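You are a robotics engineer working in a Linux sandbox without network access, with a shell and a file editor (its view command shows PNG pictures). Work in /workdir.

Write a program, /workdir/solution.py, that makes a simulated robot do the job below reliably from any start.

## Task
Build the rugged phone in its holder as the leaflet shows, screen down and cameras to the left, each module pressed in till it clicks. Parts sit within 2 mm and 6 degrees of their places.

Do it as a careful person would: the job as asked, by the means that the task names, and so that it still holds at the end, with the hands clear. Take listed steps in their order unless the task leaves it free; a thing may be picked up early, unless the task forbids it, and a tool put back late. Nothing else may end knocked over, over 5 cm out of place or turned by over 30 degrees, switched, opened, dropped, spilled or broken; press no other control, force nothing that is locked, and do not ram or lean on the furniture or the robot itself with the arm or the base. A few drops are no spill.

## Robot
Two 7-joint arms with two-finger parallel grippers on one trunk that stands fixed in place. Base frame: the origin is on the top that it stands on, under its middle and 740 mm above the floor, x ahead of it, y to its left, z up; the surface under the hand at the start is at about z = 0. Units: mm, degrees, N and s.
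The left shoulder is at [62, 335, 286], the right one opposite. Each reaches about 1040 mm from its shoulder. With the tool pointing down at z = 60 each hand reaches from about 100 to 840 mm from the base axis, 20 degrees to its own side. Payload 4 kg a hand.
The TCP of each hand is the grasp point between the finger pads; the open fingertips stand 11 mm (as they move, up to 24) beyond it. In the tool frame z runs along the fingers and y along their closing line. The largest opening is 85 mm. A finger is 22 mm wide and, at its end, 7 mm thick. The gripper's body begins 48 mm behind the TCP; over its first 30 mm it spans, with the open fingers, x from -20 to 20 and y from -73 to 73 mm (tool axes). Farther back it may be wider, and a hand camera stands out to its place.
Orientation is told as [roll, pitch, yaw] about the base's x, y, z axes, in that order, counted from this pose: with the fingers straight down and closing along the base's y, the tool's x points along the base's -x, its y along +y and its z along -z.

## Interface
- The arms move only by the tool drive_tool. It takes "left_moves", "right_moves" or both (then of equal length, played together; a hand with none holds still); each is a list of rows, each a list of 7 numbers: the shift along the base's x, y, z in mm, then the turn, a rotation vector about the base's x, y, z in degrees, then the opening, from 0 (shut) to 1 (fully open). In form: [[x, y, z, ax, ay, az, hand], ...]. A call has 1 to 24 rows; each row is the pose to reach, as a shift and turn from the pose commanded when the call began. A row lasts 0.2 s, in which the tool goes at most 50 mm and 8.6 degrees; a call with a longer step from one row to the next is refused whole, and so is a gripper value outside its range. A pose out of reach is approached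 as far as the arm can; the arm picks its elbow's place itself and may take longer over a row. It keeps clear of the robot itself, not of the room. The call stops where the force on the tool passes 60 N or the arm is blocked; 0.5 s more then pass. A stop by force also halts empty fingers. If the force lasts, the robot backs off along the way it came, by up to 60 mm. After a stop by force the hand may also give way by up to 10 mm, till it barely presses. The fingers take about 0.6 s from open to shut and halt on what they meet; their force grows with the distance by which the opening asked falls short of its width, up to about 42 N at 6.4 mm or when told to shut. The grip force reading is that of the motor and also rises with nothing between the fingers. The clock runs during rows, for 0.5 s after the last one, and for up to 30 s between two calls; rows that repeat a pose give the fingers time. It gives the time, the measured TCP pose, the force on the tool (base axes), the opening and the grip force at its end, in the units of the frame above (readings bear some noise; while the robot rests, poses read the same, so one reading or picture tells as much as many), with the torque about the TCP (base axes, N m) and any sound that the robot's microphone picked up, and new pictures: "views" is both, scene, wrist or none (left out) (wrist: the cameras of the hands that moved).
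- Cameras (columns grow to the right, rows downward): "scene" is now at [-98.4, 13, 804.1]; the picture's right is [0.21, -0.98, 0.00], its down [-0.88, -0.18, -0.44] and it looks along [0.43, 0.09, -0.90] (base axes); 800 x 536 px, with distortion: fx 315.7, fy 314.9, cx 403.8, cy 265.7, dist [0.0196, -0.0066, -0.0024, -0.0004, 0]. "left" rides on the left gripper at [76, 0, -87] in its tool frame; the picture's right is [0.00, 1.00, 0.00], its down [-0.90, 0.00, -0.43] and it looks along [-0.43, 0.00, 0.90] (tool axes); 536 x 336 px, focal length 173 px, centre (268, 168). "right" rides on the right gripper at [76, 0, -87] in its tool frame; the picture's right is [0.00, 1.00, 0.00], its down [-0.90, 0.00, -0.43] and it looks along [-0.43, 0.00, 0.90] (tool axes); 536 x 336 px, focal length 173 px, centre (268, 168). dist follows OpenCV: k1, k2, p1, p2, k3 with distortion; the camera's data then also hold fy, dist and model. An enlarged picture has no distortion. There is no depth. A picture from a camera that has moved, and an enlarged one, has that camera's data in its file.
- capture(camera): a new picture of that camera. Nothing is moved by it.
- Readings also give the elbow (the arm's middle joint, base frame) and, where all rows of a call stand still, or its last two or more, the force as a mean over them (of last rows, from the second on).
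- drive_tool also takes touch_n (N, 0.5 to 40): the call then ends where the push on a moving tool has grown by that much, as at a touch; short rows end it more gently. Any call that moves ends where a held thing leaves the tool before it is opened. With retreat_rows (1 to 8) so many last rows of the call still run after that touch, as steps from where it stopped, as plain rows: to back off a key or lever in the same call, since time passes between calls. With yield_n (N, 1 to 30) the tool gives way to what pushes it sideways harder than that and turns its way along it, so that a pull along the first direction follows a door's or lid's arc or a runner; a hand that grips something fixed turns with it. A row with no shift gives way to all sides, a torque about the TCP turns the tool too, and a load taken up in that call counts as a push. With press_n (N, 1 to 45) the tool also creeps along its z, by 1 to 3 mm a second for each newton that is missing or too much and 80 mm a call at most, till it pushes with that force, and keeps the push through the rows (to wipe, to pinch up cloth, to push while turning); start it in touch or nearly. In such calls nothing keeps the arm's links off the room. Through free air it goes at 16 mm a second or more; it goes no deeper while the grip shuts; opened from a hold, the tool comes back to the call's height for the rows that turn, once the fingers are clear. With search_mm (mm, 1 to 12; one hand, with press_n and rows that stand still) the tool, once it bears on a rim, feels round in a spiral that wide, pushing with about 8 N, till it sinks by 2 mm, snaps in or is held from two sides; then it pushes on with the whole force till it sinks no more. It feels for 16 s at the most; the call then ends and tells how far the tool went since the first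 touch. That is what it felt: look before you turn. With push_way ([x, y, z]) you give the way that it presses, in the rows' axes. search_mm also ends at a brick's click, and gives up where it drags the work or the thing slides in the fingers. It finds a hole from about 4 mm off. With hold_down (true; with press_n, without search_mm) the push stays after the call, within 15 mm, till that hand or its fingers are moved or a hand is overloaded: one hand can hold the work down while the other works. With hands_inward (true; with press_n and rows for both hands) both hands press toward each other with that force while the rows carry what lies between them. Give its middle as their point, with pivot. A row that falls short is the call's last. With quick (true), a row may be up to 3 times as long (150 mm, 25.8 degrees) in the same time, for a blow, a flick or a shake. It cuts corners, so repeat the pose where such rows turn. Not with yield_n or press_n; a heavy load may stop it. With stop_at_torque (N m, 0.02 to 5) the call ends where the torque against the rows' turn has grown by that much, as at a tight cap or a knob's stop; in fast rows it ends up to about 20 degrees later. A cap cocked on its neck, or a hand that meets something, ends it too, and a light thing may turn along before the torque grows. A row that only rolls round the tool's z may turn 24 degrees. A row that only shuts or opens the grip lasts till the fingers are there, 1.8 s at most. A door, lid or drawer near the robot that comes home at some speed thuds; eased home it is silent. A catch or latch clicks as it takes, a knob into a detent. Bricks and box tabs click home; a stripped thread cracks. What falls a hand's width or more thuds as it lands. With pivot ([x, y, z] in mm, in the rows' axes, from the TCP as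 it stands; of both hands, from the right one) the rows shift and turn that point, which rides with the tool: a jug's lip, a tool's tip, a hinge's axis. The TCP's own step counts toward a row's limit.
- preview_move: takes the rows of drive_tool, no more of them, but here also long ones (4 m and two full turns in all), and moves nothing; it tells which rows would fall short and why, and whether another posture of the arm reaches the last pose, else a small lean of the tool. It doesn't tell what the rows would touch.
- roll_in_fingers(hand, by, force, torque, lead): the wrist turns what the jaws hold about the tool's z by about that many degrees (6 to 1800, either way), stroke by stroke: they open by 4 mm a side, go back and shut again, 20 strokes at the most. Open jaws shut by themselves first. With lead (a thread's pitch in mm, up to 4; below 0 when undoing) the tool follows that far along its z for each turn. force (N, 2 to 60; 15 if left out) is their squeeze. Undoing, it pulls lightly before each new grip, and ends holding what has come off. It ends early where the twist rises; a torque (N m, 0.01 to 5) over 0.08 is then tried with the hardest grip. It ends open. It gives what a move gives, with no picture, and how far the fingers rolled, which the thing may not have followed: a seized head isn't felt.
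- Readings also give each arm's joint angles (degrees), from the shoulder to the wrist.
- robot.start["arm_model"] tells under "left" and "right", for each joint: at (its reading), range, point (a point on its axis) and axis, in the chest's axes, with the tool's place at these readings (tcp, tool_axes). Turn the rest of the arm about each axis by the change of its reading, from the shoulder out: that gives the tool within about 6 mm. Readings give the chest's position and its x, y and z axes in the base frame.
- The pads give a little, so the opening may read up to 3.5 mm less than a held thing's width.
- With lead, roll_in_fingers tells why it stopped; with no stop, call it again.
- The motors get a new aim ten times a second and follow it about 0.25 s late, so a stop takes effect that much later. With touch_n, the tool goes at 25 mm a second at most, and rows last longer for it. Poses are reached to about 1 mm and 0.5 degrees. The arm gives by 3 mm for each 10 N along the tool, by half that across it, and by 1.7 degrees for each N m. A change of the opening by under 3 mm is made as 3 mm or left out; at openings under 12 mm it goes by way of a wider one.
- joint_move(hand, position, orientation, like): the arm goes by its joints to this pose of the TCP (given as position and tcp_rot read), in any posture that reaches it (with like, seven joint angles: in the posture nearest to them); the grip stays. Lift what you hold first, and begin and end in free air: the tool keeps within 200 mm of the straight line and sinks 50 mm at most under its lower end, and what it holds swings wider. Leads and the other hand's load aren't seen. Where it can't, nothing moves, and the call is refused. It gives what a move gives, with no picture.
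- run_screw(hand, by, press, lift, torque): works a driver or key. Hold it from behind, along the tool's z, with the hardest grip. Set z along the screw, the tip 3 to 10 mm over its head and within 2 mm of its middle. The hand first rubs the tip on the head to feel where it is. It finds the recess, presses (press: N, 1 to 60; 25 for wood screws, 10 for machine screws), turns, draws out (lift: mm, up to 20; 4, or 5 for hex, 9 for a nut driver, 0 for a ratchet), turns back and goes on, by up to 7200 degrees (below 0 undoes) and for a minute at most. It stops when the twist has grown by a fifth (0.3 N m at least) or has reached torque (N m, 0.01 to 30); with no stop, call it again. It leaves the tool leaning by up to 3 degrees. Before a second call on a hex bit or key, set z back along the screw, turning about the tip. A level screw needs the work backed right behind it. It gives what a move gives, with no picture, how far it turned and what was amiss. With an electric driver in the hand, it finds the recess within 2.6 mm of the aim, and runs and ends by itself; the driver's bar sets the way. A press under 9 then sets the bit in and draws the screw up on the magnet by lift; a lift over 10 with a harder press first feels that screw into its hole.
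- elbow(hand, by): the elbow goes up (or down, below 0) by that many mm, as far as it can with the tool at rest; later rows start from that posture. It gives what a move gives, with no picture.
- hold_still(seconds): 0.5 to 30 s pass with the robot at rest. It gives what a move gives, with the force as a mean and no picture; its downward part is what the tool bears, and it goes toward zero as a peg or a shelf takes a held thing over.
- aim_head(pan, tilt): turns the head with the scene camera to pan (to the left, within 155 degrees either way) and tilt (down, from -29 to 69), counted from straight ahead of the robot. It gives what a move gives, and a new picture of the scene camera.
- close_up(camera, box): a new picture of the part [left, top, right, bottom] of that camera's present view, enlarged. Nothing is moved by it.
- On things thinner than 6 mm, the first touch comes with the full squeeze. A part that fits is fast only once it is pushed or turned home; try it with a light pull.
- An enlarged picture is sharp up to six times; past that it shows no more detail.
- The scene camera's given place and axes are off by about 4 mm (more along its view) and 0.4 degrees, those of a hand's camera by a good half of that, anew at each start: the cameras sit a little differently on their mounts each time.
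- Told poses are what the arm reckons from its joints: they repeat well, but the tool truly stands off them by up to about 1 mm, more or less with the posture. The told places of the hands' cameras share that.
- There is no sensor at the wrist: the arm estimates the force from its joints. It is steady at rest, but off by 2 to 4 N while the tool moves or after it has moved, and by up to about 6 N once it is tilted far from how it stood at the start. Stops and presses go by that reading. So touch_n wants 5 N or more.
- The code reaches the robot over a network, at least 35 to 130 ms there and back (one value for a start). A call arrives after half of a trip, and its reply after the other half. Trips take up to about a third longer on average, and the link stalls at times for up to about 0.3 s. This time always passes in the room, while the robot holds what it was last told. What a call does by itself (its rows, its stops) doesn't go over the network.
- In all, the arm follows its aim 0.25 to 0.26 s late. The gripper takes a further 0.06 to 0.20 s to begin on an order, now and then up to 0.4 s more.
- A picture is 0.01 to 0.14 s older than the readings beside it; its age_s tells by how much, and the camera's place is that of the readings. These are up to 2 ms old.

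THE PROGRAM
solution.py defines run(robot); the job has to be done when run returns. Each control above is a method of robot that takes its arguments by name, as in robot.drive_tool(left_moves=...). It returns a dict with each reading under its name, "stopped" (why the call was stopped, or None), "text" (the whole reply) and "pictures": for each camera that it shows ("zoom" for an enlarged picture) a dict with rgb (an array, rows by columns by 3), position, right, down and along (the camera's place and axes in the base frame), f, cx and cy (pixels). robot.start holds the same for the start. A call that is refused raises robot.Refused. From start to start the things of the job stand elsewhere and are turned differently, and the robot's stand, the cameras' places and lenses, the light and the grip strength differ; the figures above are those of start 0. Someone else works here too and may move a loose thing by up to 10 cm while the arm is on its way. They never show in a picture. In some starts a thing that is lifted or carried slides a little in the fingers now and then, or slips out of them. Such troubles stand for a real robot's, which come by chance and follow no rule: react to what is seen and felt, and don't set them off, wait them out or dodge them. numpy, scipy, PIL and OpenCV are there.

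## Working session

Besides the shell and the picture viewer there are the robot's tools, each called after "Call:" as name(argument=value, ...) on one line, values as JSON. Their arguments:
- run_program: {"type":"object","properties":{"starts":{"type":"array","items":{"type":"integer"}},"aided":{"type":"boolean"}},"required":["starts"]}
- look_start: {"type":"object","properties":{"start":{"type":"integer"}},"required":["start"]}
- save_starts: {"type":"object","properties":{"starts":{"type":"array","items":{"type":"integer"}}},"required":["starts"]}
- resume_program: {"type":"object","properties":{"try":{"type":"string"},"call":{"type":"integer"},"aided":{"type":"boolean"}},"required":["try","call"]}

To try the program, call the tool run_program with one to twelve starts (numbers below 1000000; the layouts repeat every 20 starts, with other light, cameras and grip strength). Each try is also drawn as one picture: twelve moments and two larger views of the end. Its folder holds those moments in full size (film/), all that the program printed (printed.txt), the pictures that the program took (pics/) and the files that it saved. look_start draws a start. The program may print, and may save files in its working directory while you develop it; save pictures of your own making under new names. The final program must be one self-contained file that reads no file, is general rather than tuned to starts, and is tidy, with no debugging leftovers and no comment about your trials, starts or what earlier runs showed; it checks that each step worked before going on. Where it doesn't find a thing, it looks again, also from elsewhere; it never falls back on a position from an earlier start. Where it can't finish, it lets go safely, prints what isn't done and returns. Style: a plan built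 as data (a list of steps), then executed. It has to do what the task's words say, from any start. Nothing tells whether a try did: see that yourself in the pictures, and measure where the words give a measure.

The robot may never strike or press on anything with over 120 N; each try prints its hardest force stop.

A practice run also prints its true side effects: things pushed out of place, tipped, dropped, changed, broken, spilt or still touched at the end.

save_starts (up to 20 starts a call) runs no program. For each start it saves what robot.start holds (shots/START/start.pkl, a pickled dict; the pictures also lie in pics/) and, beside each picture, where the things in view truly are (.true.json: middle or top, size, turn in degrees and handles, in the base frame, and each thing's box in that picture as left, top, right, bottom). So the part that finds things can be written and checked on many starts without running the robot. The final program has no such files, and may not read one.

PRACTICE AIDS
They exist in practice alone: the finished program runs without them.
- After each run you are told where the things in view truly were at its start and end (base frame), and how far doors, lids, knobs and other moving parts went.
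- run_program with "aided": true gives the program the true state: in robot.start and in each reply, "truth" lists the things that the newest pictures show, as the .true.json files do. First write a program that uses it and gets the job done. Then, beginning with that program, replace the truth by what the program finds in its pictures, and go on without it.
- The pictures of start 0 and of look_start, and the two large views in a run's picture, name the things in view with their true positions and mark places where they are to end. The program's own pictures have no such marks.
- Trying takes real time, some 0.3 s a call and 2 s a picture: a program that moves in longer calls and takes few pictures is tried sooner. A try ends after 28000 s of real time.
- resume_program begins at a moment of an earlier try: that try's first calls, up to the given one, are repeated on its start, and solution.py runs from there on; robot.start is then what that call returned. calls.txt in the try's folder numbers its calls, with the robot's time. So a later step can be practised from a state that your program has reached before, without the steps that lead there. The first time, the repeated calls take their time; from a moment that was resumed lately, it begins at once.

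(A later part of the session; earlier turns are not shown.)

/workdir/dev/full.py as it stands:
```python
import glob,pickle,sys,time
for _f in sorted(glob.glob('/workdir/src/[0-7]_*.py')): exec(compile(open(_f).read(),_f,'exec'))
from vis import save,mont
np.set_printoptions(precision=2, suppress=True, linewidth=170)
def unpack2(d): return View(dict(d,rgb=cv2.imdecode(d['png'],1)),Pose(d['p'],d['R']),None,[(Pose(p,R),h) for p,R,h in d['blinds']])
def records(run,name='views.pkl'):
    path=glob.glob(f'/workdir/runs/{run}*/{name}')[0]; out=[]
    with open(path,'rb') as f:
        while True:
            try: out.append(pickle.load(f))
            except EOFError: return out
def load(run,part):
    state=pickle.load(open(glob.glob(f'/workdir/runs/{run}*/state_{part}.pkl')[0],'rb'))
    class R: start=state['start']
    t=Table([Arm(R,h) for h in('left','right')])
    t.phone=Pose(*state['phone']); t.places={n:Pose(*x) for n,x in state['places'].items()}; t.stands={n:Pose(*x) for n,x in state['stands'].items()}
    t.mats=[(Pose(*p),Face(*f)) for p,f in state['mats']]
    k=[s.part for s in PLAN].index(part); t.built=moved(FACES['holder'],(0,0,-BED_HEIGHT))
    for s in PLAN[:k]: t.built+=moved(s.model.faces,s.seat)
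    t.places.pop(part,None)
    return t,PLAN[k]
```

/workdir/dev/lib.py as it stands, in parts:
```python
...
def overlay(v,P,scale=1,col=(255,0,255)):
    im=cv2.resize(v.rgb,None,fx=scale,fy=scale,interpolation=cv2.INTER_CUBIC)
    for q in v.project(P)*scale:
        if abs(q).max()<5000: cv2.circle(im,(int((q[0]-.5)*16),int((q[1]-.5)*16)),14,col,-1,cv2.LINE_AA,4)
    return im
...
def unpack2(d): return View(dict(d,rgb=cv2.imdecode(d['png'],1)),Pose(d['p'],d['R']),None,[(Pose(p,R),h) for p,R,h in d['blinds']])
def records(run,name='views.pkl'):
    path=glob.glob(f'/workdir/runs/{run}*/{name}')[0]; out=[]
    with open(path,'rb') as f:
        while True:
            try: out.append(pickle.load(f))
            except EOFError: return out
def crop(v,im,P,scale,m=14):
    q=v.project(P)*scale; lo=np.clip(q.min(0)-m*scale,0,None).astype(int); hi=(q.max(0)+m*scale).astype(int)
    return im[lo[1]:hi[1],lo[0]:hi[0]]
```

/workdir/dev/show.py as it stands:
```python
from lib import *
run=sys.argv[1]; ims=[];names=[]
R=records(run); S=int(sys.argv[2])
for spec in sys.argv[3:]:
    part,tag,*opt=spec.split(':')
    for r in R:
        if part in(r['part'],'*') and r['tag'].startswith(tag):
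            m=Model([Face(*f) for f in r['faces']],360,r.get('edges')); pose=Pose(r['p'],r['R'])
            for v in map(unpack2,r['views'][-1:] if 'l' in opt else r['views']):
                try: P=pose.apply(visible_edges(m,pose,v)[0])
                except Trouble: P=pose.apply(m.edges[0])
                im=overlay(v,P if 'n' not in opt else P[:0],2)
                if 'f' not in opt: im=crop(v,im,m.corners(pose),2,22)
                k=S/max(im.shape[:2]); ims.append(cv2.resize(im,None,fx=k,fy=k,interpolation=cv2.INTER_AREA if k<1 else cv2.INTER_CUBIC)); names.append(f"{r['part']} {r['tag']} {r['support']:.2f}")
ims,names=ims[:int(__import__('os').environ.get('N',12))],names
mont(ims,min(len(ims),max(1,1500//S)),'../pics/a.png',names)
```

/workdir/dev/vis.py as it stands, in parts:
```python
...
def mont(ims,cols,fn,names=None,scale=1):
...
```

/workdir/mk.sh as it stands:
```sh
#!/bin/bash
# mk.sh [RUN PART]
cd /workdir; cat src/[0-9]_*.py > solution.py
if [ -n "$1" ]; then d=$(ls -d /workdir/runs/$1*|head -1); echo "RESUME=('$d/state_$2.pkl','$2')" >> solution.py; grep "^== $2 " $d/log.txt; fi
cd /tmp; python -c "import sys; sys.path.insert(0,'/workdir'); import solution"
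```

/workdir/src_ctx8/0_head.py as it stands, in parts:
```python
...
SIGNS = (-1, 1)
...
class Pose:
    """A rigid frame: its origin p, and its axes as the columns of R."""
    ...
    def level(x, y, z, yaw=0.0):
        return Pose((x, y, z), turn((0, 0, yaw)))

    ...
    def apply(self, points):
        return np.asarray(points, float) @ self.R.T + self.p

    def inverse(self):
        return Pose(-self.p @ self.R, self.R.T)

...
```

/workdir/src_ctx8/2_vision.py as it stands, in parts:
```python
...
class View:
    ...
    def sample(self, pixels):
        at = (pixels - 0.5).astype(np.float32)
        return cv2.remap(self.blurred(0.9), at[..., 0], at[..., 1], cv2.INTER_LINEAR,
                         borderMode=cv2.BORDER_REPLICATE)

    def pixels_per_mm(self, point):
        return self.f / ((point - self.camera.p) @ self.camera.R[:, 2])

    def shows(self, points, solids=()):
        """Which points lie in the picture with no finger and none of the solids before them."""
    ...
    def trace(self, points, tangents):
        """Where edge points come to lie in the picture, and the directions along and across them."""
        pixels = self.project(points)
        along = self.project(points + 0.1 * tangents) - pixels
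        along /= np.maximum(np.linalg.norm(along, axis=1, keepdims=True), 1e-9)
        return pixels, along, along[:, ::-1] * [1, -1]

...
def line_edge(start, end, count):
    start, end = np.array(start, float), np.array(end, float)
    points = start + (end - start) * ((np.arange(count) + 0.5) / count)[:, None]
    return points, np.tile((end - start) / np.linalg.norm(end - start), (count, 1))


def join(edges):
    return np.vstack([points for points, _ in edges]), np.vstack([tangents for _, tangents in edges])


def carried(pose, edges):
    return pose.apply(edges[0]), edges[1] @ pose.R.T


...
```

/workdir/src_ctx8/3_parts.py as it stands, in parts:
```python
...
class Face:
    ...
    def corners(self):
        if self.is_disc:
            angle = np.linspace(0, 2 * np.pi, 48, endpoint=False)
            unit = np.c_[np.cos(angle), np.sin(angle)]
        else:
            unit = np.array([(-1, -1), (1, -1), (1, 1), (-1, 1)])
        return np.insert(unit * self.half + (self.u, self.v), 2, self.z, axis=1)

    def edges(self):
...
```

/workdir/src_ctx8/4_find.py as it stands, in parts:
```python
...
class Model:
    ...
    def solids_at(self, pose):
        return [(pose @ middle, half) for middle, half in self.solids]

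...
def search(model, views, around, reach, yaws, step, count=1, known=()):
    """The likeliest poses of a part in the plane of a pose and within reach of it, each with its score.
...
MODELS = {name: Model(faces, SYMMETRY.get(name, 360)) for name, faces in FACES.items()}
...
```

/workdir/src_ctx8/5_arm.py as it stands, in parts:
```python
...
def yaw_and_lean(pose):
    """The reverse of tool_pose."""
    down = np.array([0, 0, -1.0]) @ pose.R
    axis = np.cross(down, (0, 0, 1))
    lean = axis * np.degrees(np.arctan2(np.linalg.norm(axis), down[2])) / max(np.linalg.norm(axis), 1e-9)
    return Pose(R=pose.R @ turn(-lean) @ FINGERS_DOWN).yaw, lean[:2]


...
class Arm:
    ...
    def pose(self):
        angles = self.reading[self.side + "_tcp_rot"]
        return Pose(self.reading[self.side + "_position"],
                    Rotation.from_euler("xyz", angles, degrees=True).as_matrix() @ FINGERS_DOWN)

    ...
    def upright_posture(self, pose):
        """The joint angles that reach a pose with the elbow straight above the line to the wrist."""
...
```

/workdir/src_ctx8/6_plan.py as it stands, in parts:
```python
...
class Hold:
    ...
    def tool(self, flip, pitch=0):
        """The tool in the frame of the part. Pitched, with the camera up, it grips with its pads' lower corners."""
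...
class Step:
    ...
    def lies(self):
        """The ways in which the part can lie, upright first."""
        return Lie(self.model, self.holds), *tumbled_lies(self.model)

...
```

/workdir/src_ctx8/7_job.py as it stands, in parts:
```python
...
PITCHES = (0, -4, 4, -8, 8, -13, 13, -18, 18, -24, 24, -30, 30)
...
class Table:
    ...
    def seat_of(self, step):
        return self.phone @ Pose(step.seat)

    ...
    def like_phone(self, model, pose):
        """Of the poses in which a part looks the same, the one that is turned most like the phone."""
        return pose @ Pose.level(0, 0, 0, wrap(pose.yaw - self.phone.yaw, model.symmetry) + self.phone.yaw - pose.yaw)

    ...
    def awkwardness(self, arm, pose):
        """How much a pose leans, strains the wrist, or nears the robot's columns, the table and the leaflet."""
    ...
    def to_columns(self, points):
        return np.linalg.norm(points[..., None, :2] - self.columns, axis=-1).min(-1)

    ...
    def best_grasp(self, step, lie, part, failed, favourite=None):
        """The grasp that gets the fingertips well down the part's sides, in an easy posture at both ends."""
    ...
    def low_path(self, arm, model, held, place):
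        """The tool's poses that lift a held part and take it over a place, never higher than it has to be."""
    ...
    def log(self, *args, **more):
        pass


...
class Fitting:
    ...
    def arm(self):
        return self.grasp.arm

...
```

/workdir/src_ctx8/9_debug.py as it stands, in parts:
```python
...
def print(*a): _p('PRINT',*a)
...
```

```bash
cd /workdir && cat > dev/snaps.py <<'E'
import glob,re,sys,collections
D=collections.defaultdict(list)
for d in sorted(glob.glob('/workdir/runs/03[58]*')+[x for a in sys.argv[1:] for x in glob.glob(f'/workdir/runs/{a}*')]):
    for l in open(d+'/log.txt'):
        w=l.split()
        if len(w)>2 and w[1]=='press':
            m=re.search(r':(\d+)snap',l)
            D[w[0]].append(m.group(1) if m else '--')
for k,v in D.items(): print('%-9s'%k,' '.join('%2s'%x for x in v))
E
python dev/snaps.py; grep -h "^charge press\|charge seated" runs/038*/log.txt | cut -c1-150 | sed 's/.*s=/s=/'
```

```text
frame     -- -- -- -- -- -- -- -- -- -- -- -- -- -- -- -- -- -- -- -- -- -- -- --
antenna    7  9  7  8 14  2 12  8 11  6 13  6  8  6  6 15  7 12  8  8 10 13  6  9
earpiece  22 30 22 23 14 20 22  9 20 27 21 21 25 27 20  6 28 16 29 30 29 23 22 25
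motor      6  7  7  8 12  3 12  8 19  8  6  6  8 18  6  7  6  8  7 22  6  7  7  9
board     30 30 37 32 29 26 35 30 19 22 22 26 40 30 38 29 36 32 38 36 39 22 19 25
speaker   23 23  4 28 19 27 22 23  5 25  6 13 30 22 19 24 27 17 29 20 24 22 21 16
charge    26 26 31 30 16 15 27 28 50 27 47 24 14 19 23 20 28 18 18 -- -- 49 19 18 25
card      17 29 20 22 27  8 20 12 22 25 14 21 25 29 25 30 30 27 12 22 27 27 17
shield    27 27 22 24 17 19 24 14 22 18 17 15  4 27 31 23 24 17 12 14 27 20 27
small      3  6  6  4  4 -- 10  5 12 10 12  4 18  3 10  3  8  4 14 13  6 14  4  5
medium    14 14  4  7  7  4  4  6  4  5 16  5  6 16  6 13  6 12 14  9  9  6 17
large     14 13 23 14 24 22 28 14 17 27 27 22 31 24 29 19 19 24 22 17 21 24 27
cell      12 17 12 24 13 18 20 15 20 19 14 14 17 18 18  9 20 13 13 15 22  7 17  9 11
ribbon    16 12 16  4  4  3  2  6  6  3 10  5 14  4 12 13  6 15 13 11  8 13  9
link      24 28 20 13 18 23 14 13 16 18 17 23 20 23 28 22 24 13 24 21 15 28 24
coil      21 35 22 20 37 33 18 33 27 28 34 20 28 32 20 24 31 27 20 17 22 20 26
cover     27 23 26 18 14 25 20 15 19 21 20 25 17 19 23 21 27 16 25 20 26 25 15
grip      27 24 13 15 25 25 26 22 27 23 19 19 21 26 29 26 19 30 25 27 26 25 26
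reader    17 25 14 15 11 31 21 30 24 26 29 22 24 29 26 31 24 19 30 22 23 18 28
window    30 21 19 21 26 22 21 21 19 26 28 28 16 24 28 26 20 12 28 19 20 16
s=0.90 [-0.24 0.06 1.00 | 0.0 0.9 -0.7] 
charge press [0.6 0.1] -1.4:8 -0.1:14snap 0.0:21 
s=0.96 [-0.30 0.02 1.00 | 0.4 0.5 -0.8] 
charge press [-0.2 0.6] -0.8:6 -0.3:12 -0.1:16 0.7:19snap 0.8:24 
s=0.89 [-0.06 -0.03 1.00 | 0.5 -0.3 -0.2] 
charge press [1.0 0.0] -0.7:8 -0.2:13 0.1:20 1.0:23snap 1.2:32 
s=0.79 [-0.64 0.39 1.00 | 0.8 0.4 0.0] 
charge press [-0.5 0.1] -1.7:10 -1.4:14 -0.3:20snap -0.3:26 
s=0.85 [-0.50 0.00 1.00 | 1.5 -0.8 0.2] 
charge press [0.5 0.7] -1.1:8 -0.9:13 -0.7:17 -0.5:23 0.6:28snap 0.6:33 
s=0.81 [-0.12 0.08 1.00 | 0.3 0.2 -0.5] 
charge press [0.4 0.5] -1.0:9 -0.5:15 0.8:18snap 1.0:24 
s=0.92 [-0.12 -0.30 1.00 | 0.4 -0.6 -0.2] 
charge press [0.5 0.4] -0.6:8 -0.2:13 0.7:18snap 0.8:25 
s=0.93 [-0.59 0.07 1.00 | 0.5 0.2 1.1] 
charge press [0.7 0.6] -1.0:6 -0.8:11 -0.7:17 -0.6:21 -0.6:26 -0.5:32 -0.5:37 -0.4:42 -0.4:48 
charge press [0.8 0.5] -1.1:8 -0.9:13 -0.8:16 -0.6:22 -0.6:27 -0.5:33 -0.4:38 -0.4:44 -0.3:49 
charge press [0.7 0.7] -1.0:9 -0.8:15 -0.6:18 -0.5:25 -0.4:30 -0.3:36 -0.3:41 -0.2:47 0.4:49snap 
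s=0.87 [-0.02 0.11 1.00 | 0.2 -0.3 -0.9] 
charge press [0.8 -0.6] -0.6:8 -0.2:13 0.8:19snap 1.0:26 
s=0.91 [0.24 0.29 1.00 | 0.3 0.1 -1.0] 
charge press [0.8 -0.0] -0.8:8 -0.3:15 0.2:18snap 0.3:24 
s=0.91 [-0.28 -0.27 1.00 | 0.5 -0.2 -0.5] 
charge press [0.6 -0.1] -0.9:9 -0.6:15 -0.3:20 0.4:25snap 0.5:32 
```

```bash
cd /workdir && sed -i "s/str(r\['stopped'\])\[:70\] if r\['stopped'\] else r\['text'\].split('\\\\n')\[-1\]\[:200\]/str(r['stopped'])[:70] if r['stopped'] else ([l[:300] for l in r['text'].split('\\\\n') if 'reach' in l or 'short' in l],[r[h+'_joint angles'] for h in('left','right') if r[h+'_position'][2]<300])/" src/9_debug.py && grep -c "joint angles" src/9_debug.py && ./mk.sh 038_start58 speaker && echo "ONLY='speaker'; ATTEMPTS=1" >> solution.py
```

```text
1
== speaker call 216 real 513
```

Call:
resume_program(try="038_start58", call=216)

```text
start 58: the program ran to its end; ended at 386 s after 29 calls; force stops 0; side effects: none; picture: runs/039_start58/film.png
truly, at the start (base frame, mm): screen frame middle [212.0, 207.0, 16.0], turned -76.0 degrees; vibration coin motor middle [217.0, 467.0, 15.0], turned -109.0 degrees; earpiece middle [289.0, 502.0, 16.0], turned -111.0 degrees; antenna block middle [337.0, 437.0, 16.0], turned -111.0 degrees; main board middle [416.0, 31.0, 16.0], turned -91.0 degrees; charge board middle [350.0, 487.0, 16.0], turned -100.0 degrees; loudspeaker middle [192.0, 366.0, 16.0], turned -102.0 degrees; copper shield middle [325.0, 386.0, 15.0], turned -106.0 degrees; card module middle [204.0, 416.0, 15.0], turned -98.0 degrees; large camera middle [277.0, 452.0, 17.0], turned -105.0 degrees; medium camera middle [229.0, 517.0, 16.0], turned -111.0 degrees; small camera middle [312.0,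 336.0, 16.0], turned -104.0 degrees; phone cell middle [333.0, 33.0, 17.0], turned -92.0 degrees; charging coil middle [327.0, -43.0, 14.0], turned -89.0 degrees; red power link middle [263.0, 395.0, 17.0], turned -104.0 degrees; orange bridge ribbon middle [406.0, -72.0, 17.0], turned -93.0 degrees
truly, at the end (base frame, mm): screen frame middle [373.0, 180.0, 23.0], turned -90.0 degrees; earpiece middle [373.0, 247.0, 27.0], turned -90.0 degrees; main board middle [373.0, 215.0, 27.0], turned -90.0 degrees; charge board middle [350.0, 487.0, 16.0], turned -100.0 degrees; loudspeaker middle [193.0, 349.0, 13.0], turned -102.0 degrees; copper shield middle [325.0, 386.0, 15.0], turned -106.0 degrees; card module middle [204.0, 416.0, 15.0], turned -98.0 degrees; large camera middle [277.0, 452.0, 17.0], turned -105.0 degrees; small camera middle [312.0, 336.0, 16.0], turned -104.0 degrees; phone cell middle [333.0, 33.0, 17.0], turned -92.0 degrees; charging coil middle [327.0, -43.0, 14.0], turned -89.0 degrees; red power link middle [263.0, 395.0, 17.0], turned -104.0 degrees; orange bridge ribbon middle [406.0, -72.0, 17.0], turned -93.0 degrees; green back cover middle [483.0, 275.0, 7.0], turned -81.0 degrees; camera window middle [339.0, -105.0, 15.0], turned -87.0 degrees; fingerprint reader middle [252.0, 351.0, 15.0], turned -110.0 degrees
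```

```bash
cd /workdir && cut -c1-700 runs/039_start58/log.txt | grep -v survey | sed 's/Not fitted.*//'
```

```text
== speaker call 216 real 220
350 speaker phone r (373.3 179.6 20.44 y-90.3 t0.1) s=0.82  
357 speaker first r (191.9 365.6 13.00 y-103.2 t0.0) s=0.90  
358 speaker second r (191.7 365.6 13.84 y-102.4 t0.6) s=0.88 0 
369 speaker gripped r  [-0.03 3.16 25.60 | t8.0] u 8 31 w20.8 g20 F[ 0 -1  0]
STOPPED 371.0 drive_tool ['fit', 'place', 'carry_over', 'follow', 'drive'] (["right hand out of reach, approached as far as the arm can: row 5 (row 5: the arm would meet the robot's body; short by 7.0 mm and 0.0 degrees)"], [[73.8, 68.5, -4.1, 37.5, -4.3, 74.6, 93.7]]) [array([197., 348.,  48.])]
PRINT loudspeaker: the right arm did not finish a move: out of reach
STOPPED 372.4 drive_tool ['free_hand', 'set_down', 'carry_over', 'follow', 'drive'] (["right hand out of reach, approached as far as the arm can: row 4 (row 4: the arm would meet the robot's body; short by 14.0 mm and 0.0 degrees)"], [[73.8, 68.0, -4.1, 37.0, -4.3, 75.6, 93.6]]) [array([197., 348.,  57.])]
PRINT loudspeaker: the right arm did not finish a move: out of reach
PRINT Stopped at the loudspeaker: it could not be fitted. 
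END real 256
```

```bash
cd /workdir/dev && cat > e1.py <<'E'
from full import *
for run,part in (('038_start58','speaker'),('038_start57','card')):
    t,step=load(run,part); pose=t.like_phone(step.model,t.stands[part])
    g=t.best_grasp(step,step.lies[0],pose,[]); arm=g.arm
    print(arm.side,g.hold.closing,g.flip,g.pitch, t.awkwardness(arm,pose@g.tool))
    for a in t.arms:
      for h in step.holds:
        for f in (0,180):
            print('  ',a.side,h.closing,f,[round(t.awkwardness(a,pose@h.tool(f,p))+t.awkwardness(a,t.seat_of(step)@h.tool(f,p))+1.2*abs(p)) for p in sorted(PITCHES)])
    arm.aim=pose@g.tool; arm.reading=dict(arm.reading); arm.reading[arm.side+'_joint angles']=arm.upright_posture(arm.aim); arm.reading[arm.side+'_opening']=20
    P=t.low_path(arm,step.model,g.tool.inverse(),t.seat_of(step))
    for p in P[:9]:
        hand=p.apply([(95, 0, -87), *[(30 * i, 65 * j, -60) for i in SIGNS for j in SIGNS],(0,0,-100),(0,0,-309)])
        print(p.p,round(yaw_and_lean(p)[0]),t.to_columns(hand).round())
E
python e1.py
```

```text
right u 0 8 7.0632275247176235
   left u 0 [318, 195, 180, 177, 161, 148, 132, 125, 114, 107, 94, 88, 99]
   left u 180 [41, 34, 44, 60, 72, 88, 101, 124, 147, 171, 178, 193, 318]
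   left v 0 [44, 55, 72, 81, 90, 98, 103, 115, 128, 138, 147, 153, 151]
   left v 180 [155, 147, 145, 137, 127, 115, 103, 98, 91, 85, 81, 69, 63]
   right u 0 [676, 634, 526, 408, 267, 146, 57, 35, 22, 28, 34, 42, 50]
   right u 180 [48, 40, 33, 27, 20, 34, 52, 135, 251, 391, 508, 628, 676]
   right v 0 [237, 200, 161, 131, 94, 70, 66, 107, 137, 152, 144, 162, 179]
   right v 180 [225, 211, 195, 206, 193, 165, 126, 131, 156, 194, 226, 266, 304]
[194.59 364.51  43.42] -13 [ 76. 161. 207. 102. 165. 151. 178.]
[194.59 364.51  47.92] -13 [ 76. 161. 207. 102. 165. 151. 178.]
[194.59 364.51  47.92] -13 [ 76. 161. 207. 102. 165. 151. 178.]
[192.73 353.02  47.92] -13 [ 67. 163. 200. 104. 156. 148. 175.]
[192.73 341.11  47.92] -12 [ 60. 167. 195. 109. 149. 147. 175.]
[192.74 329.2   39.92] -12 [ 55. 172. 191. 115. 142. 146. 175.]
[192.74 317.3   39.48] -12 [ 53. 178. 188. 122. 136. 147. 176.]
[200.75 308.7   34.92] -11 [ 61. 190. 194. 134. 140. 156. 185.]
[209.37 300.72  34.92] -11 [ 70. 201. 201. 147. 146. 166. 195.]
right u 0 8 8.086891194020676
   left u 0 [389, 209, 186, 183, 174, 160, 144, 133, 125, 114, 101, 94, 104]
   left u 180 [40, 33, 43, 61, 75, 88, 104, 127, 150, 171, 178, 208, 386]
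   left v 0 [44, 60, 75, 87, 93, 98, 104, 116, 126, 134, 140, 142, 140]
   left v 180 [145, 139, 138, 133, 125, 115, 103, 99, 94, 88, 82, 72, 61]
   right u 0 [672, 675, 598, 468, 318, 187, 85, 55, 23, 29, 35, 43, 53]
   right u 180 [51, 41, 33, 27, 22, 41, 60, 153, 278, 427, 556, 641, 656]
   right v 0 [244, 206, 170, 134, 102, 76, 70, 104, 124, 129, 133, 145, 152]
   right v 180 [205, 200, 190, 189, 185, 166, 134, 141, 168, 201, 238, 275, 315]
[192.9  362.35  42.74] -10 [ 70. 163. 203. 104. 159. 150. 177.]
[192.9  362.35  47.48] -10 [ 70. 163. 203. 104. 159. 150. 177.]
[192.9  362.35  47.48] -10 [ 70. 163. 203. 104. 159. 150. 177.]
[194.98 351.19  47.32] -10 [ 65. 169. 200. 110. 154. 150. 178.]
[199.29 341.38  47.01] -10 [ 64. 176. 200. 118. 151. 153. 182.]
[206.98 332.98  45.06] -9 [ 68. 187. 204. 129. 154. 161. 190.]
[206.98 321.38  44.76] -9 [ 66. 192. 201. 135. 148. 161. 190.]
[206.99 309.79  44.3 ] -9 [ 67. 197. 198. 142. 144. 162. 191.]
[206.99 298.2   44.3 ] -8 [ 69. 203. 196. 149. 140. 164. 193.]
```

View /workdir/runs/039_start58/film.png

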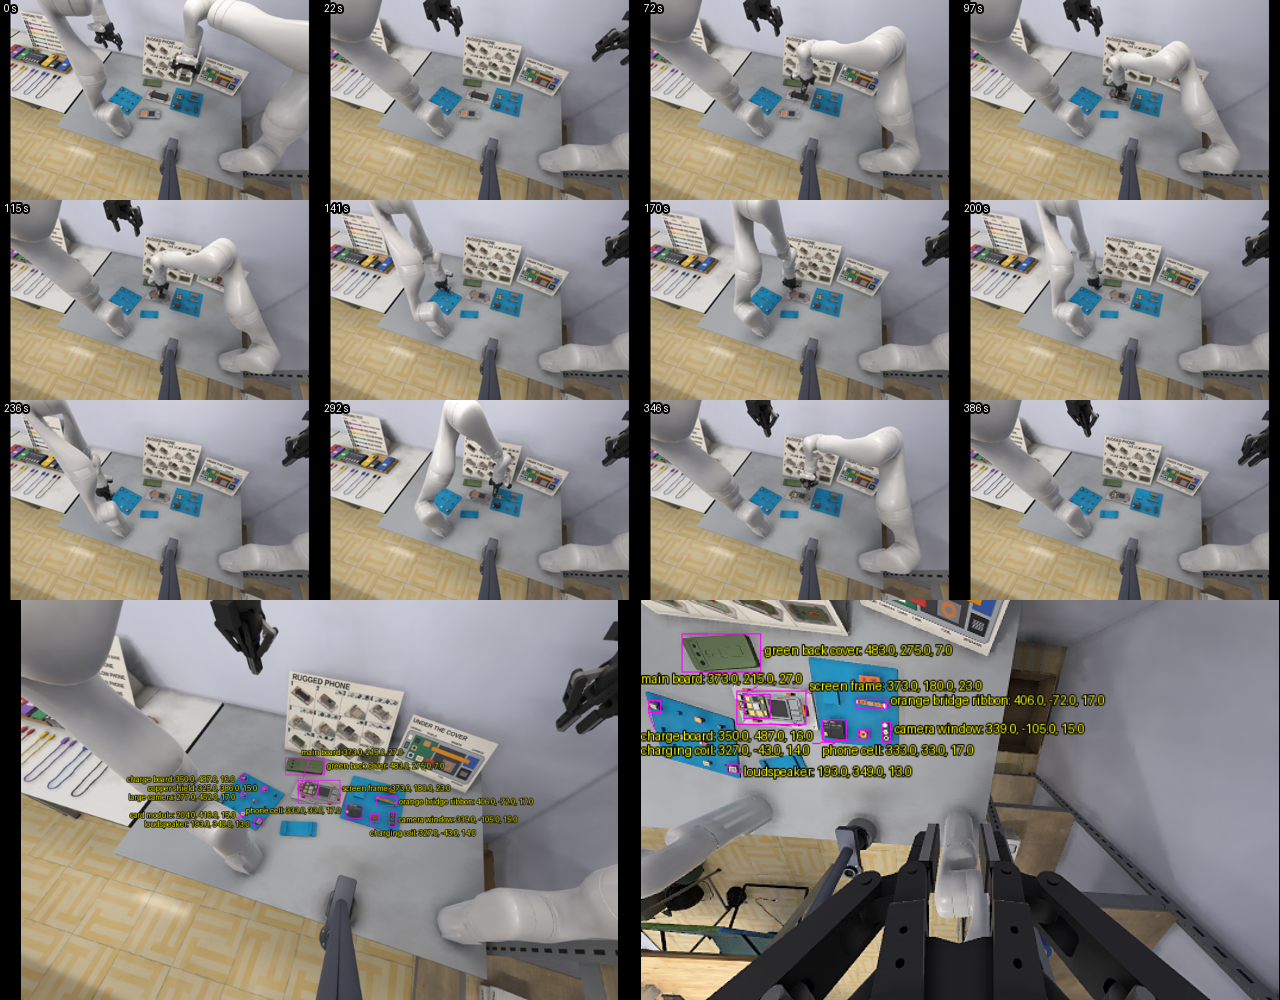

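```bash
cd /workdir && python dev/ev.py 038_start59 cell | head -12; python dev/ev.py 038_start59 grip | head -9; grep "^survey" runs/038_start59/log.txt | sed "s/'//g" | grep -o "^survey [0-9]*\|cell: ([^)]*)\|grip: ([^)]*)" | tr '\n' ' '; cd dev; N=8 python show.py 038_start59 370 cell:first:f grip:first:f grip:second:f
```

```text
## 038_start59 20 steps END real 1994
cell call 571 real 972
883 cell phone l (373.3 -19.9 20.02 y-90.1 t0.1) s=0.79  
890 cell first l (211.1 -295.5 26.00 y-59.8 t0.0) s=0.23  
PRINT cell: it is not where it was seen
924 cell first l (197.9 -281.8 13.00 y-64.1 t0.0) s=0.50  
926 cell second l (199.0 -281.2 12.82 y-61.1 t0.3) s=0.76 0 
936 cell gripped l  [-0.19 0.10 23.40 | t0.1] v 0 58 w48.0 g20 F[1 0 1]
944 cell in hand l (373.2 -37.7 38.55 y-90.2 t0.9) s=0.74 [-0.26 0.10 0.00 | 0.4 0.7 -0.1] 
950 cell down l  [-0.05 -0.11 -0.20 | -0.2 0.1 0.2] 1.50 w48.0 g20 F[-1 -1  1]
950 cell in hand l (373.3 -37.5 25.46 y-90.2 t0.8) s=0.74 [-0.12 0.01 -0.00 | -0.0 -0.7 0.0] 
953 cell seated l (373.2 -37.3 25.00 y-90.0 t0.5) s=0.73 [-0.54 -0.03 1.00 | 0.5 -0.0 0.0] 
## 038_start59 20 steps END real 1994
grip call 800 real 1271
1232 grip phone r (371.4 -20.5 20.78 y-89.9 t0.4) s=0.71  
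1241 grip first r (359.3 -308.4 13.00 y-59.9 t0.0) s=0.91  
1242 grip second r (360.3 -308.7 10.73 y-58.4 t6.9) s=0.69 0 
PRINT finger grip: what lies there is part of something else
1273 grip first r (359.4 -307.8 13.00 y-59.9 t0.0) s=0.92  
1274 grip second r (360.0 -308.3 11.39 y-58.5 t5.9) s=0.81 0 
1297 grip gripped r  [10.08 -0.13 22.30 | t4.0] v 4 28 w17.9 g20 F[1 1 0]
survey 299 grip: (359, -313, 120) cell: (196, -285, -60) survey 1018 grip: (358, -312, 120) cell: (196, -284, -60) survey 1302 grip: (358, -312, 120) survey 1595 survey 1900 
```

View /workdir/pics/a.png

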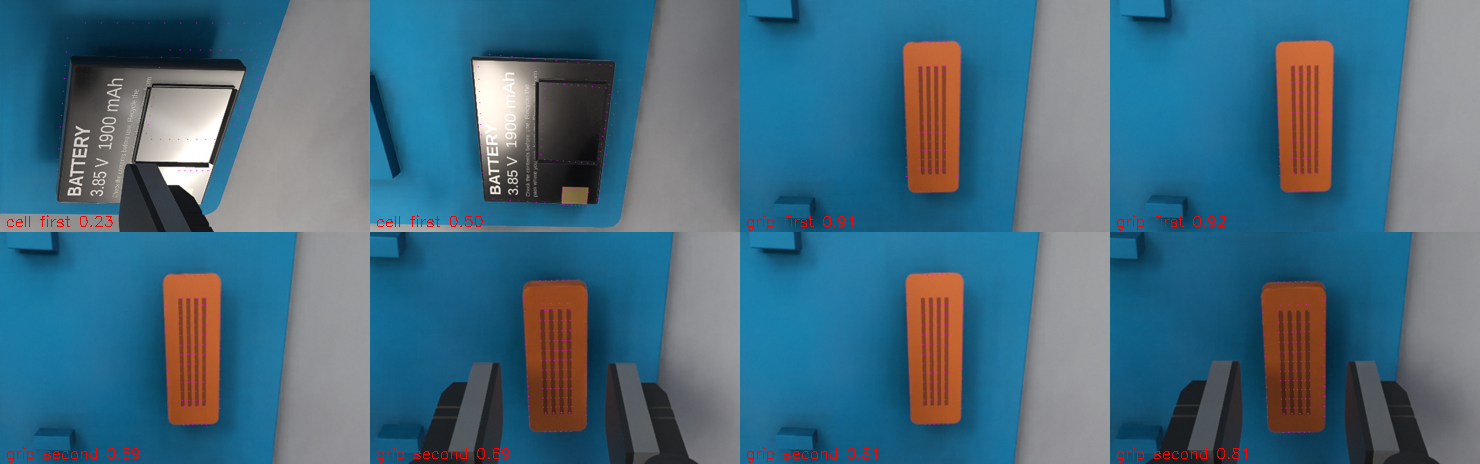

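```bash
cd /workdir/dev && cat > mkset.py <<'E'
from lib import *
import collections
D=collections.defaultdict(list)
for d in sorted(x for a in sys.argv[1:] for x in glob.glob(f'/workdir/runs/{a}*')):
    run=d.split('/')[-1]
    try: R=records(run)
    except Exception as e: print(run,e); continue
    for i,r in enumerate(R):
        r['run']=run
        if r['tag']=='second': r['first']={k:R[i-1][k] for k in('p','R','support')}; r['nth']=sum(q['part']==r['part'] and q['tag'] in('in hand','seated','second') for q in R[:i])
        D[r['tag']].append(r)
for k,v in D.items(): print(k,len(v)); pickle.dump(v,open('/tmp/%s.pkl'%k.replace(' ',''),'wb'))
E
python mkset.py 035 038; ls -la /tmp/*.pkl
cat > y2.py <<'E'
from lib import *
R=[r for r in pickle.load(open('/tmp/seated.pkl','rb')) if r['part']=='small']; ims=[];names=[]
for r in R:
    m=MODELS[r['part']]; v=unpack2(r['views'][0]); pose=Pose(r['p'],r['R'])
    im=crop(v,overlay(v,pose.apply(m.edges[0])[:0],3),m.corners(pose),3,22); im=np.clip((im/255.)**.55*300,0,255).astype(np.uint8); s=250/max(im.shape[:2]); ims.append(cv2.resize(im,None,fx=s,fy=s,interpolation=cv2.INTER_AREA)); names.append(r['run'][-2:]+' %.1f'%v.pixels_per_mm(pose.p))
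mont(ims[:18],6,'../pics/a.png',names)
E
python y2.py
```

```text
035_start42 list index out of range
035_start43 list index out of range
035_start44 list index out of range
035_start45 list index out of range
035_start48 list index out of range
035_start50 list index out of range
035_start51 list index out of range
phone 330
first 367
second 357
in hand 661
seated 326
-rw-r--r-- 1 agent agent  78349884 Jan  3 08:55 /tmp/first.pkl
-rw-r--r-- 1 agent agent 165977225 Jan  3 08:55 /tmp/inhand.pkl
-rw-r--r-- 1 agent agent 189641160 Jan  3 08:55 /tmp/phone.pkl
-rw-r--r-- 1 agent agent  84291791 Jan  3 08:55 /tmp/seated.pkl
-rw-r--r-- 1 agent agent 153881566 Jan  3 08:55 /tmp/second.pkl
```

View /workdir/pics/a.png

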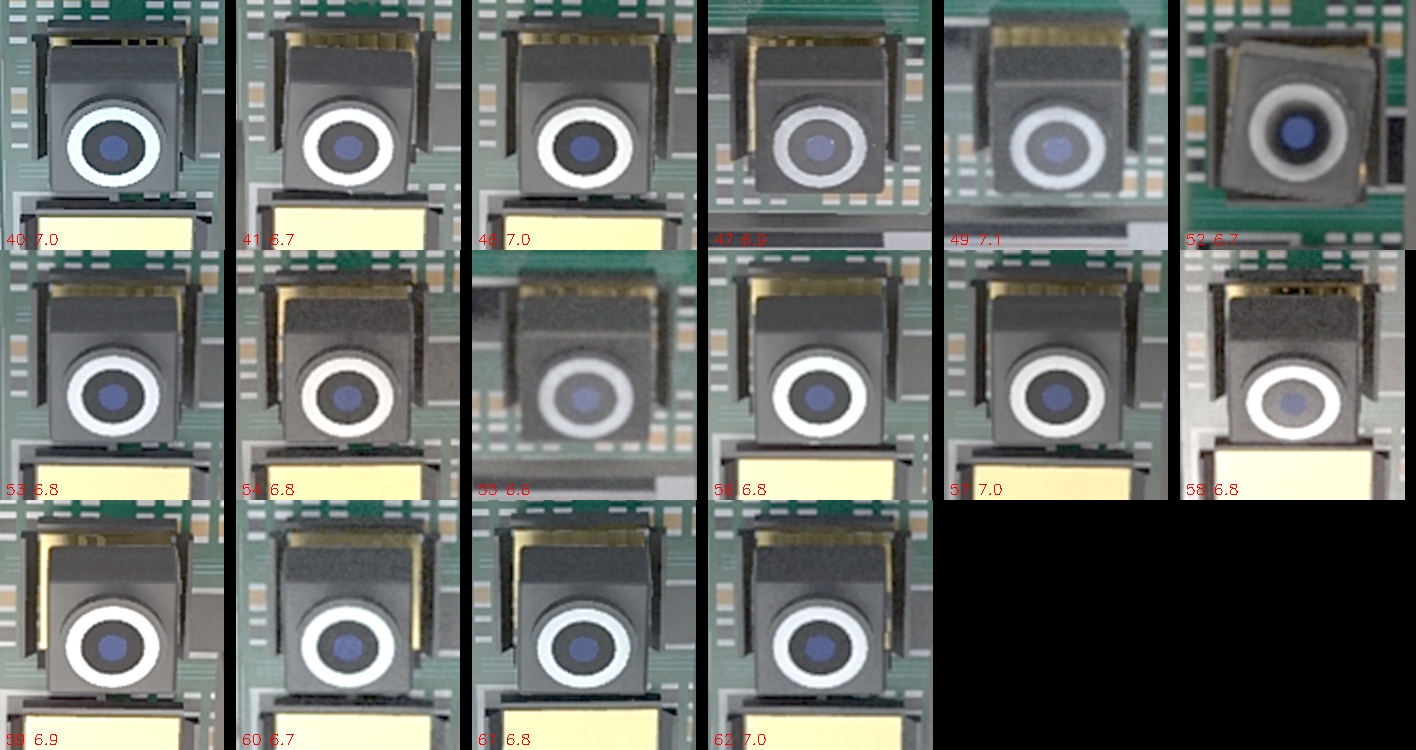

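```bash
cd /workdir && python dev/ev.py 038_start52 small; python dev/ev.py 035_start45 small; cat > dev/land.py <<'E'
import glob,re,sys,collections,numpy as np
rows=[]
for d in sorted(x for a in sys.argv[1:] for x in glob.glob(f'/workdir/runs/{a}*')):
    g=dn=None
    for l in open(d+'/log.txt'):
        w=l.split()
        if len(w)<3: continue
        if w[2]=='gripped': g=l.split('] ')[1].split()[:2]
        if w[2]=='down': dn=float(l.split('] ')[1].split()[0])
        if w[2]=='seated' and dn:
            x=[float(a) for a in re.findall(r'-?[\d.]+',l[l.index('['):])]
            rows.append((d[-2:],w[1],g[0],int(g[1]),dn,x[0],x[1],x[5])); dn=None
for r in rows:
    if np.hypot(r[5],r[6])>0.95 or abs(r[7])>2.5: print(r)
print(len(rows))
for p in dict.fromkeys(r[1] for r in rows): print(p,' '.join('%s%d/%.1f'%(r[2],r[3],r[4]) for r in rows if r[1]==p and (r[4]>3.0 or abs(r[3])>10))[:200])
E
python dev/land.py 035 038
```

```text
## 038_start52 20 steps END real 1273
small call 397 real 779
621 small phone r (322.7 130.3 20.28 y-89.9 t0.6) s=0.77  
629 small first r (404.1 357.9 13.00 y-71.7 t0.0) s=0.69  
631 small second r (403.9 358.3 14.02 y-72.0 t0.8) s=0.90 0 
639 small gripped r  [0.03 -4.93 26.70 | t24.0] u 24 19 w8.8 g28 F[1 0 0]
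645 small in hand r (338.2 181.9 39.54 y-89.8 t0.8) s=0.81 [0.06 -0.09 0.02 | 0.7 0.0 0.0] 
654 small down r  [-0.20 -0.11 -0.36 | 0.2 0.1 -0.1] 3.91 w8.8 g28 F[-1  0 -2]
654 small in hand r (338.1 181.8 30.28 y-89.9 t0.5) s=0.75 [0.01 -0.09 -0.02 | -0.6 -0.1 -0.2] 
658 small seated r (339.1 181.0 27.00 y-91.6 t1.0) s=0.82 [0.32 0.46 1.00 | -0.6 -0.7 -1.7] 
small press [-0.4 -0.3] 0.1:3snap 0.2:7 
## 035_start45 20 steps END real 1457
small call 394 real 763
588 small phone r (373.0 -20.0 20.37 y-89.9 t0.3) s=0.75  
595 small first r (508.7 183.0 2.00 y-73.1 t0.0) s=0.67  
597 small second r (495.5 185.3 13.38 y-75.3 t0.8) s=0.82 0 
612 small gripped r  [0.36 -5.03 27.30 | t29.9] u -30 19 w8.7 g32 F[1 2 0]
618 small in hand r (389.1 30.5 38.50 y-89.9 t1.1) s=0.75 [0.32 0.50 0.01 | 1.1 0.4 -0.1] 
623 small down r  [-0.14 -0.28 -0.21 | -0.1 0.0 0.0] 3.56 w8.7 g32 F[0 1 1]
623 small in hand r (389.1 31.0 30.07 y-89.1 t0.7) s=0.70 [0.04 0.16 0.01 | 0.6 -0.2 0.8] 
626 small seated r (389.0 31.2 27.00 y-88.7 t0.5) s=0.79 [-0.07 0.05 1.00 | 0.5 0.0 1.2] 
small press [-0.4 0.4] -0.4:6 -0.2:12 0.0:17 0.5:23 0.6:29 0.6:33 0.7:39 0.8:44 0.9:50 
PRINT small camera: it did not click
658 small phone l (373.0 -20.0 20.25 y-90.1 t0.2) s=0.80  
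661 small first l (389.0 31.1 26.00 y-79.9 t0.0) s=0.75  
662 small second l (388.8 30.8 27.28 y-70.5 t0.6) s=0.85 0 
672 small phone l (373.2 -19.7 20.31 y-90.0 t0.3) s=0.79  
675 small first l (389.1 31.2 27.40 y-75.5 t0.0) s=0.74  
677 small second l (388.7 31.1 27.18 y-70.0 t1.0) s=0.82 0 
683 small seated l (388.8 31.5 27.00 y-86.4 t0.8) s=0.85 [-0.22 -0.34 1.00 | -0.0 0.8 3.6] 
PRINT small camera: it lies beside its seat
689 small first l (389.4 31.3 27.40 y-80.0 t0.0) s=0.74  
690 small second l (389.0 31.3 27.07 y-82.6 t0.9) s=0.86 0 
701 small gripped l  [-0.27 9.63 25.30 | t8.0] u -8 19 w9.3 g31 F[-2  0  0]
702 small in hand l (389.6 31.4 38.70 y-89.5 t0.5) s=0.77 [-0.24 0.00 0.05 | -0.5 -0.3 0.4] 
714 small down l  [-0.16 -0.14 0.20 | 0.2 -0.3 -0.0] 3.15 w8.7 g32 F[0 1 2]
714 small in hand l (388.8 31.4 29.31 y-90.1 t0.3) s=0.89 [0.01 0.01 -0.01 | 0.1 0.0 -0.1] 
717 small seated l (388.4 31.6 27.00 y-89.0 t1.2) s=0.96 [-0.32 -0.81 1.00 | -1.1 0.5 1.0] 
small press [0.9 0.8] -0.1:7 1.0:10snap 1.2:16 
('40', 'small', 'u', 0, 3.38, -0.26, 0.16, 2.6)
('41', 'small', 'u', 0, 3.01, -0.4, -0.46, -2.6)
('42', 'small', 'u', 0, 3.37, 0.39, -0.1, 2.6)
('44', 'coil', 'u', 0, 3.02, 0.04, -1.03, -0.2)
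('47', 'earpiece', 'u', 0, 1.7, 1.11, -0.42, -0.7)
('48', 'charge', 'u', 0, 4.48, -0.47, -0.85, -3.7)
('49', 'coil', 'u', 0, 3.55, -0.65, 0.96, 0.2)
('51', 'medium', 'u', -13, 3.37, -0.02, -0.47, -3.0)
('52', 'motor', 'u', -8, 2.25, 0.38, -1.07, 0.0)
('52', 'grip', 'v', 0, 1.78, -1.36, -0.25, 0.1)
('56', 'link', 'v', 0, 1.55, 1.02, 0.17, -0.1)
('58', 'speaker', 'u', -13, 3.4, 0.0, -1.28, -0.1)
('61', 'motor', 'u', -8, 2.61, 0.27, -1.27, -0.0)
465
antenna 
earpiece u0/3.9 u0/4.1 u0/4.2 u0/4.4 v13/3.6 u0/5.0 u0/3.7 u0/4.3
motor u0/3.4 u-13/2.6 u0/3.3 u-18/2.2 u0/3.1
board v0/3.6 v0/3.8 v0/3.8 v0/3.3 v0/4.9 v0/3.9 v0/4.8 v0/3.5 v0/3.5 v0/4.0 v0/3.9 v0/4.3 v0/3.8 v0/4.0 v0/4.0 v0/3.8 v0/3.2 v0/5.0 v0/4.5 v0/3.5 v0/4.8 v0/4.0 v0/3.3 v0/3.7
speaker u-13/2.7 u-30/1.5 u13/2.6 u-18/2.1 u-13/3.4 u-24/1.5
charge u0/4.3 u0/4.8 u0/4.6 u24/4.5 u0/3.8 u24/4.2 v0/9.5 u0/4.9 u0/4.5 v-24/9.3 u0/5.0 u4/5.1 u0/3.9 u-4/4.7 u0/5.1 u-24/5.3 u30/4.9 u0/4.8 u0/5.3 u0/4.4 u0/4.8 u0/3.9 u0/4.5
card u-18/2.5 u-18/2.5 u-18/2.3 u-18/2.5 u-18/2.5
shield u-18/2.4 u-18/2.5 u8/3.1
small u0/3.4 u0/3.0 u0/3.4 u-30/4.0 u0/3.6 u-30/3.6 u-8/3.1 u0/3.2 u0/3.3 u0/3.1 u0/3.7 u24/3.9 u0/3.3 u0/3.6 u-4/3.7 u0/3.5 u0/3.6 u0/3.5 u0/3.4 u0/3.2
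medium u-8/3.3 u8/3.5 u8/3.2 u0/3.3 v-13/4.0 u-13/3.4 u0/3.1 u0/3.0 u-13/3.4 u-8/3.3 u0/3.1 u8/4.0
large u-8/3.3 u0/3.4
cell 
ribbon 
link v13/1.5
coil u0/3.8 u0/3.2 u-4/3.6 u0/3.2 u0/3.0 u0/3.3 u0/3.2 u0/3.5 u0/3.1 u0/3.7 u-4/3.9 u0/3.2 u0/3.3 u0/3.3 u0/3.1 u0/3.4 u-4/3.6
cover 
grip v4/3.9
reader 
window u0/3.0 u-13/1.9
frame 
```

```bash
cd /workdir/dev && cat > y3.py <<'E'
from lib import *
import matplotlib; matplotlib.use('Agg'); import matplotlib.pyplot as plt
E
python y3.py 2>&1 | tail -1
cat > y3.py <<'E'
from lib import *
R=[r for r in pickle.load(open('/tmp/seated.pkl','rb')) if r['part'] in sys.argv[1:]]
def wire(m):
    f=m.faces[0]; c=f.corners; d=np.array([0,0,f.depth]); E=[]
    for k in range(4):
        a,b=c[k],c[(k+1)%4]; a,b=a+(b-a)*.08,b-(b-a)*.08
        E+=[line_edge(a,b,12),line_edge(a-d,b-d,12),line_edge(c[k],c[k]-d,4)]
    return join(E)
Y=np.arange(-24,25,3)
print(' '*15,' '.join('%3d'%y for y in Y))
for r in R:
    m=MODELS[r['part']]; v=unpack2(r['views'][0]); pose=Pose(r['p'],r['R']); P,T=wire(m); out=[]
    pose=pose@Pose.level(0,0,0,-90-pose.yaw)
    for y in Y:
        p=pose@Pose.level(0,0,0,y); seen=v.shows(p.apply(P),m.solids_at(p))
        px,al,ac=v.trace(*carried(p,(P[seen],T[seen])))
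        gn=np.linalg.norm(v.sample((px+ac)[None])-v.sample((px-ac)[None]),axis=2)[0]
        gt=np.linalg.norm(v.sample((px+3*al)[None])-v.sample((px-3*al)[None]),axis=2)[0]
        out.append(np.mean((gn-gt)/(gn+gt+8)))
    print(r['run'][-2:],'%-8s'%r['part'],'%3d'%Y[np.argmax(out)],' '.join('%3d'%(100*o) for o in out), '%.1f'%(Pose(r['p'],r['R']).yaw+90))
E
python y3.py small
```

```text
ModuleNotFoundError: No module named 'matplotlib'
                -24 -21 -18 -15 -12  -9  -6  -3   0   3   6   9  12  15  18  21  24
40 small      0 -21 -16 -13 -13  -8   1  14  25  37  27   9   4  -3  -9 -12 -12 -17 2.7
41 small     -3 -20 -16 -12  -8   0  10  23  29  28  17   2  -1  -4 -12 -16 -16 -19 -2.5
46 small      3 -19 -19 -16 -16 -13  -2  10  22  28  29  14   3  -3  -9 -13 -17 -17 0.9
47 small      0 -15 -14 -10 -10  -5   3  10  28  36  21  14   4  -4 -10 -12 -14 -18 -0.2
49 small    -24 -11 -14 -19 -20 -21 -24 -27 -25 -25 -27 -23 -19 -19 -20 -19 -17 -14 46.9
52 small     -9 -12  -9  -3   6  13  21  19   6   1   0  -5  -9 -10 -13 -16 -17 -20 -1.6
53 small      0 -19 -16 -15 -13  -4   1  15  26  34  26   7   1  -5 -11 -13 -18 -19 1.9
54 small      0 -22 -20 -19 -15  -5   1   9  22  30  24  17   6  -5 -10 -13 -15 -19 -0.5
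55 small      0 -14 -12 -11 -14  -9   1   5  16  25  24   7  -3  -4  -6  -8 -10 -12 0.5
56 small      0 -22 -17 -18 -13  -5  -4   4  24  32  31  19   8  -3  -7 -11 -15 -18 -0.2
57 small      0 -21 -16 -17 -15  -7  -6   2  16  26  26  18   3  -3  -8 -11 -15 -19 1.5
58 small      3 -14 -10 -12  -8  -7  -1  13  25  26  29  16   2  -5  -9 -13 -15 -15 0.3
59 small      0 -19 -19 -18 -12  -3   0  10  35  41  38  18   3  -4 -11 -15 -16 -23 1.0
60 small      0 -21 -18 -18 -15  -8   0  14  31  45  37  14   3  -5 -11 -18 -20 -18 -0.2
61 small     -3 -19 -16 -17 -10  -3   1  21  39  38  25   9   0  -9 -10 -13 -16 -19 -0.5
62 small      0 -18 -16 -16 -12  -7   0  17  27  35  27   5   1  -8 -11 -13 -13 -17 -0.6
```

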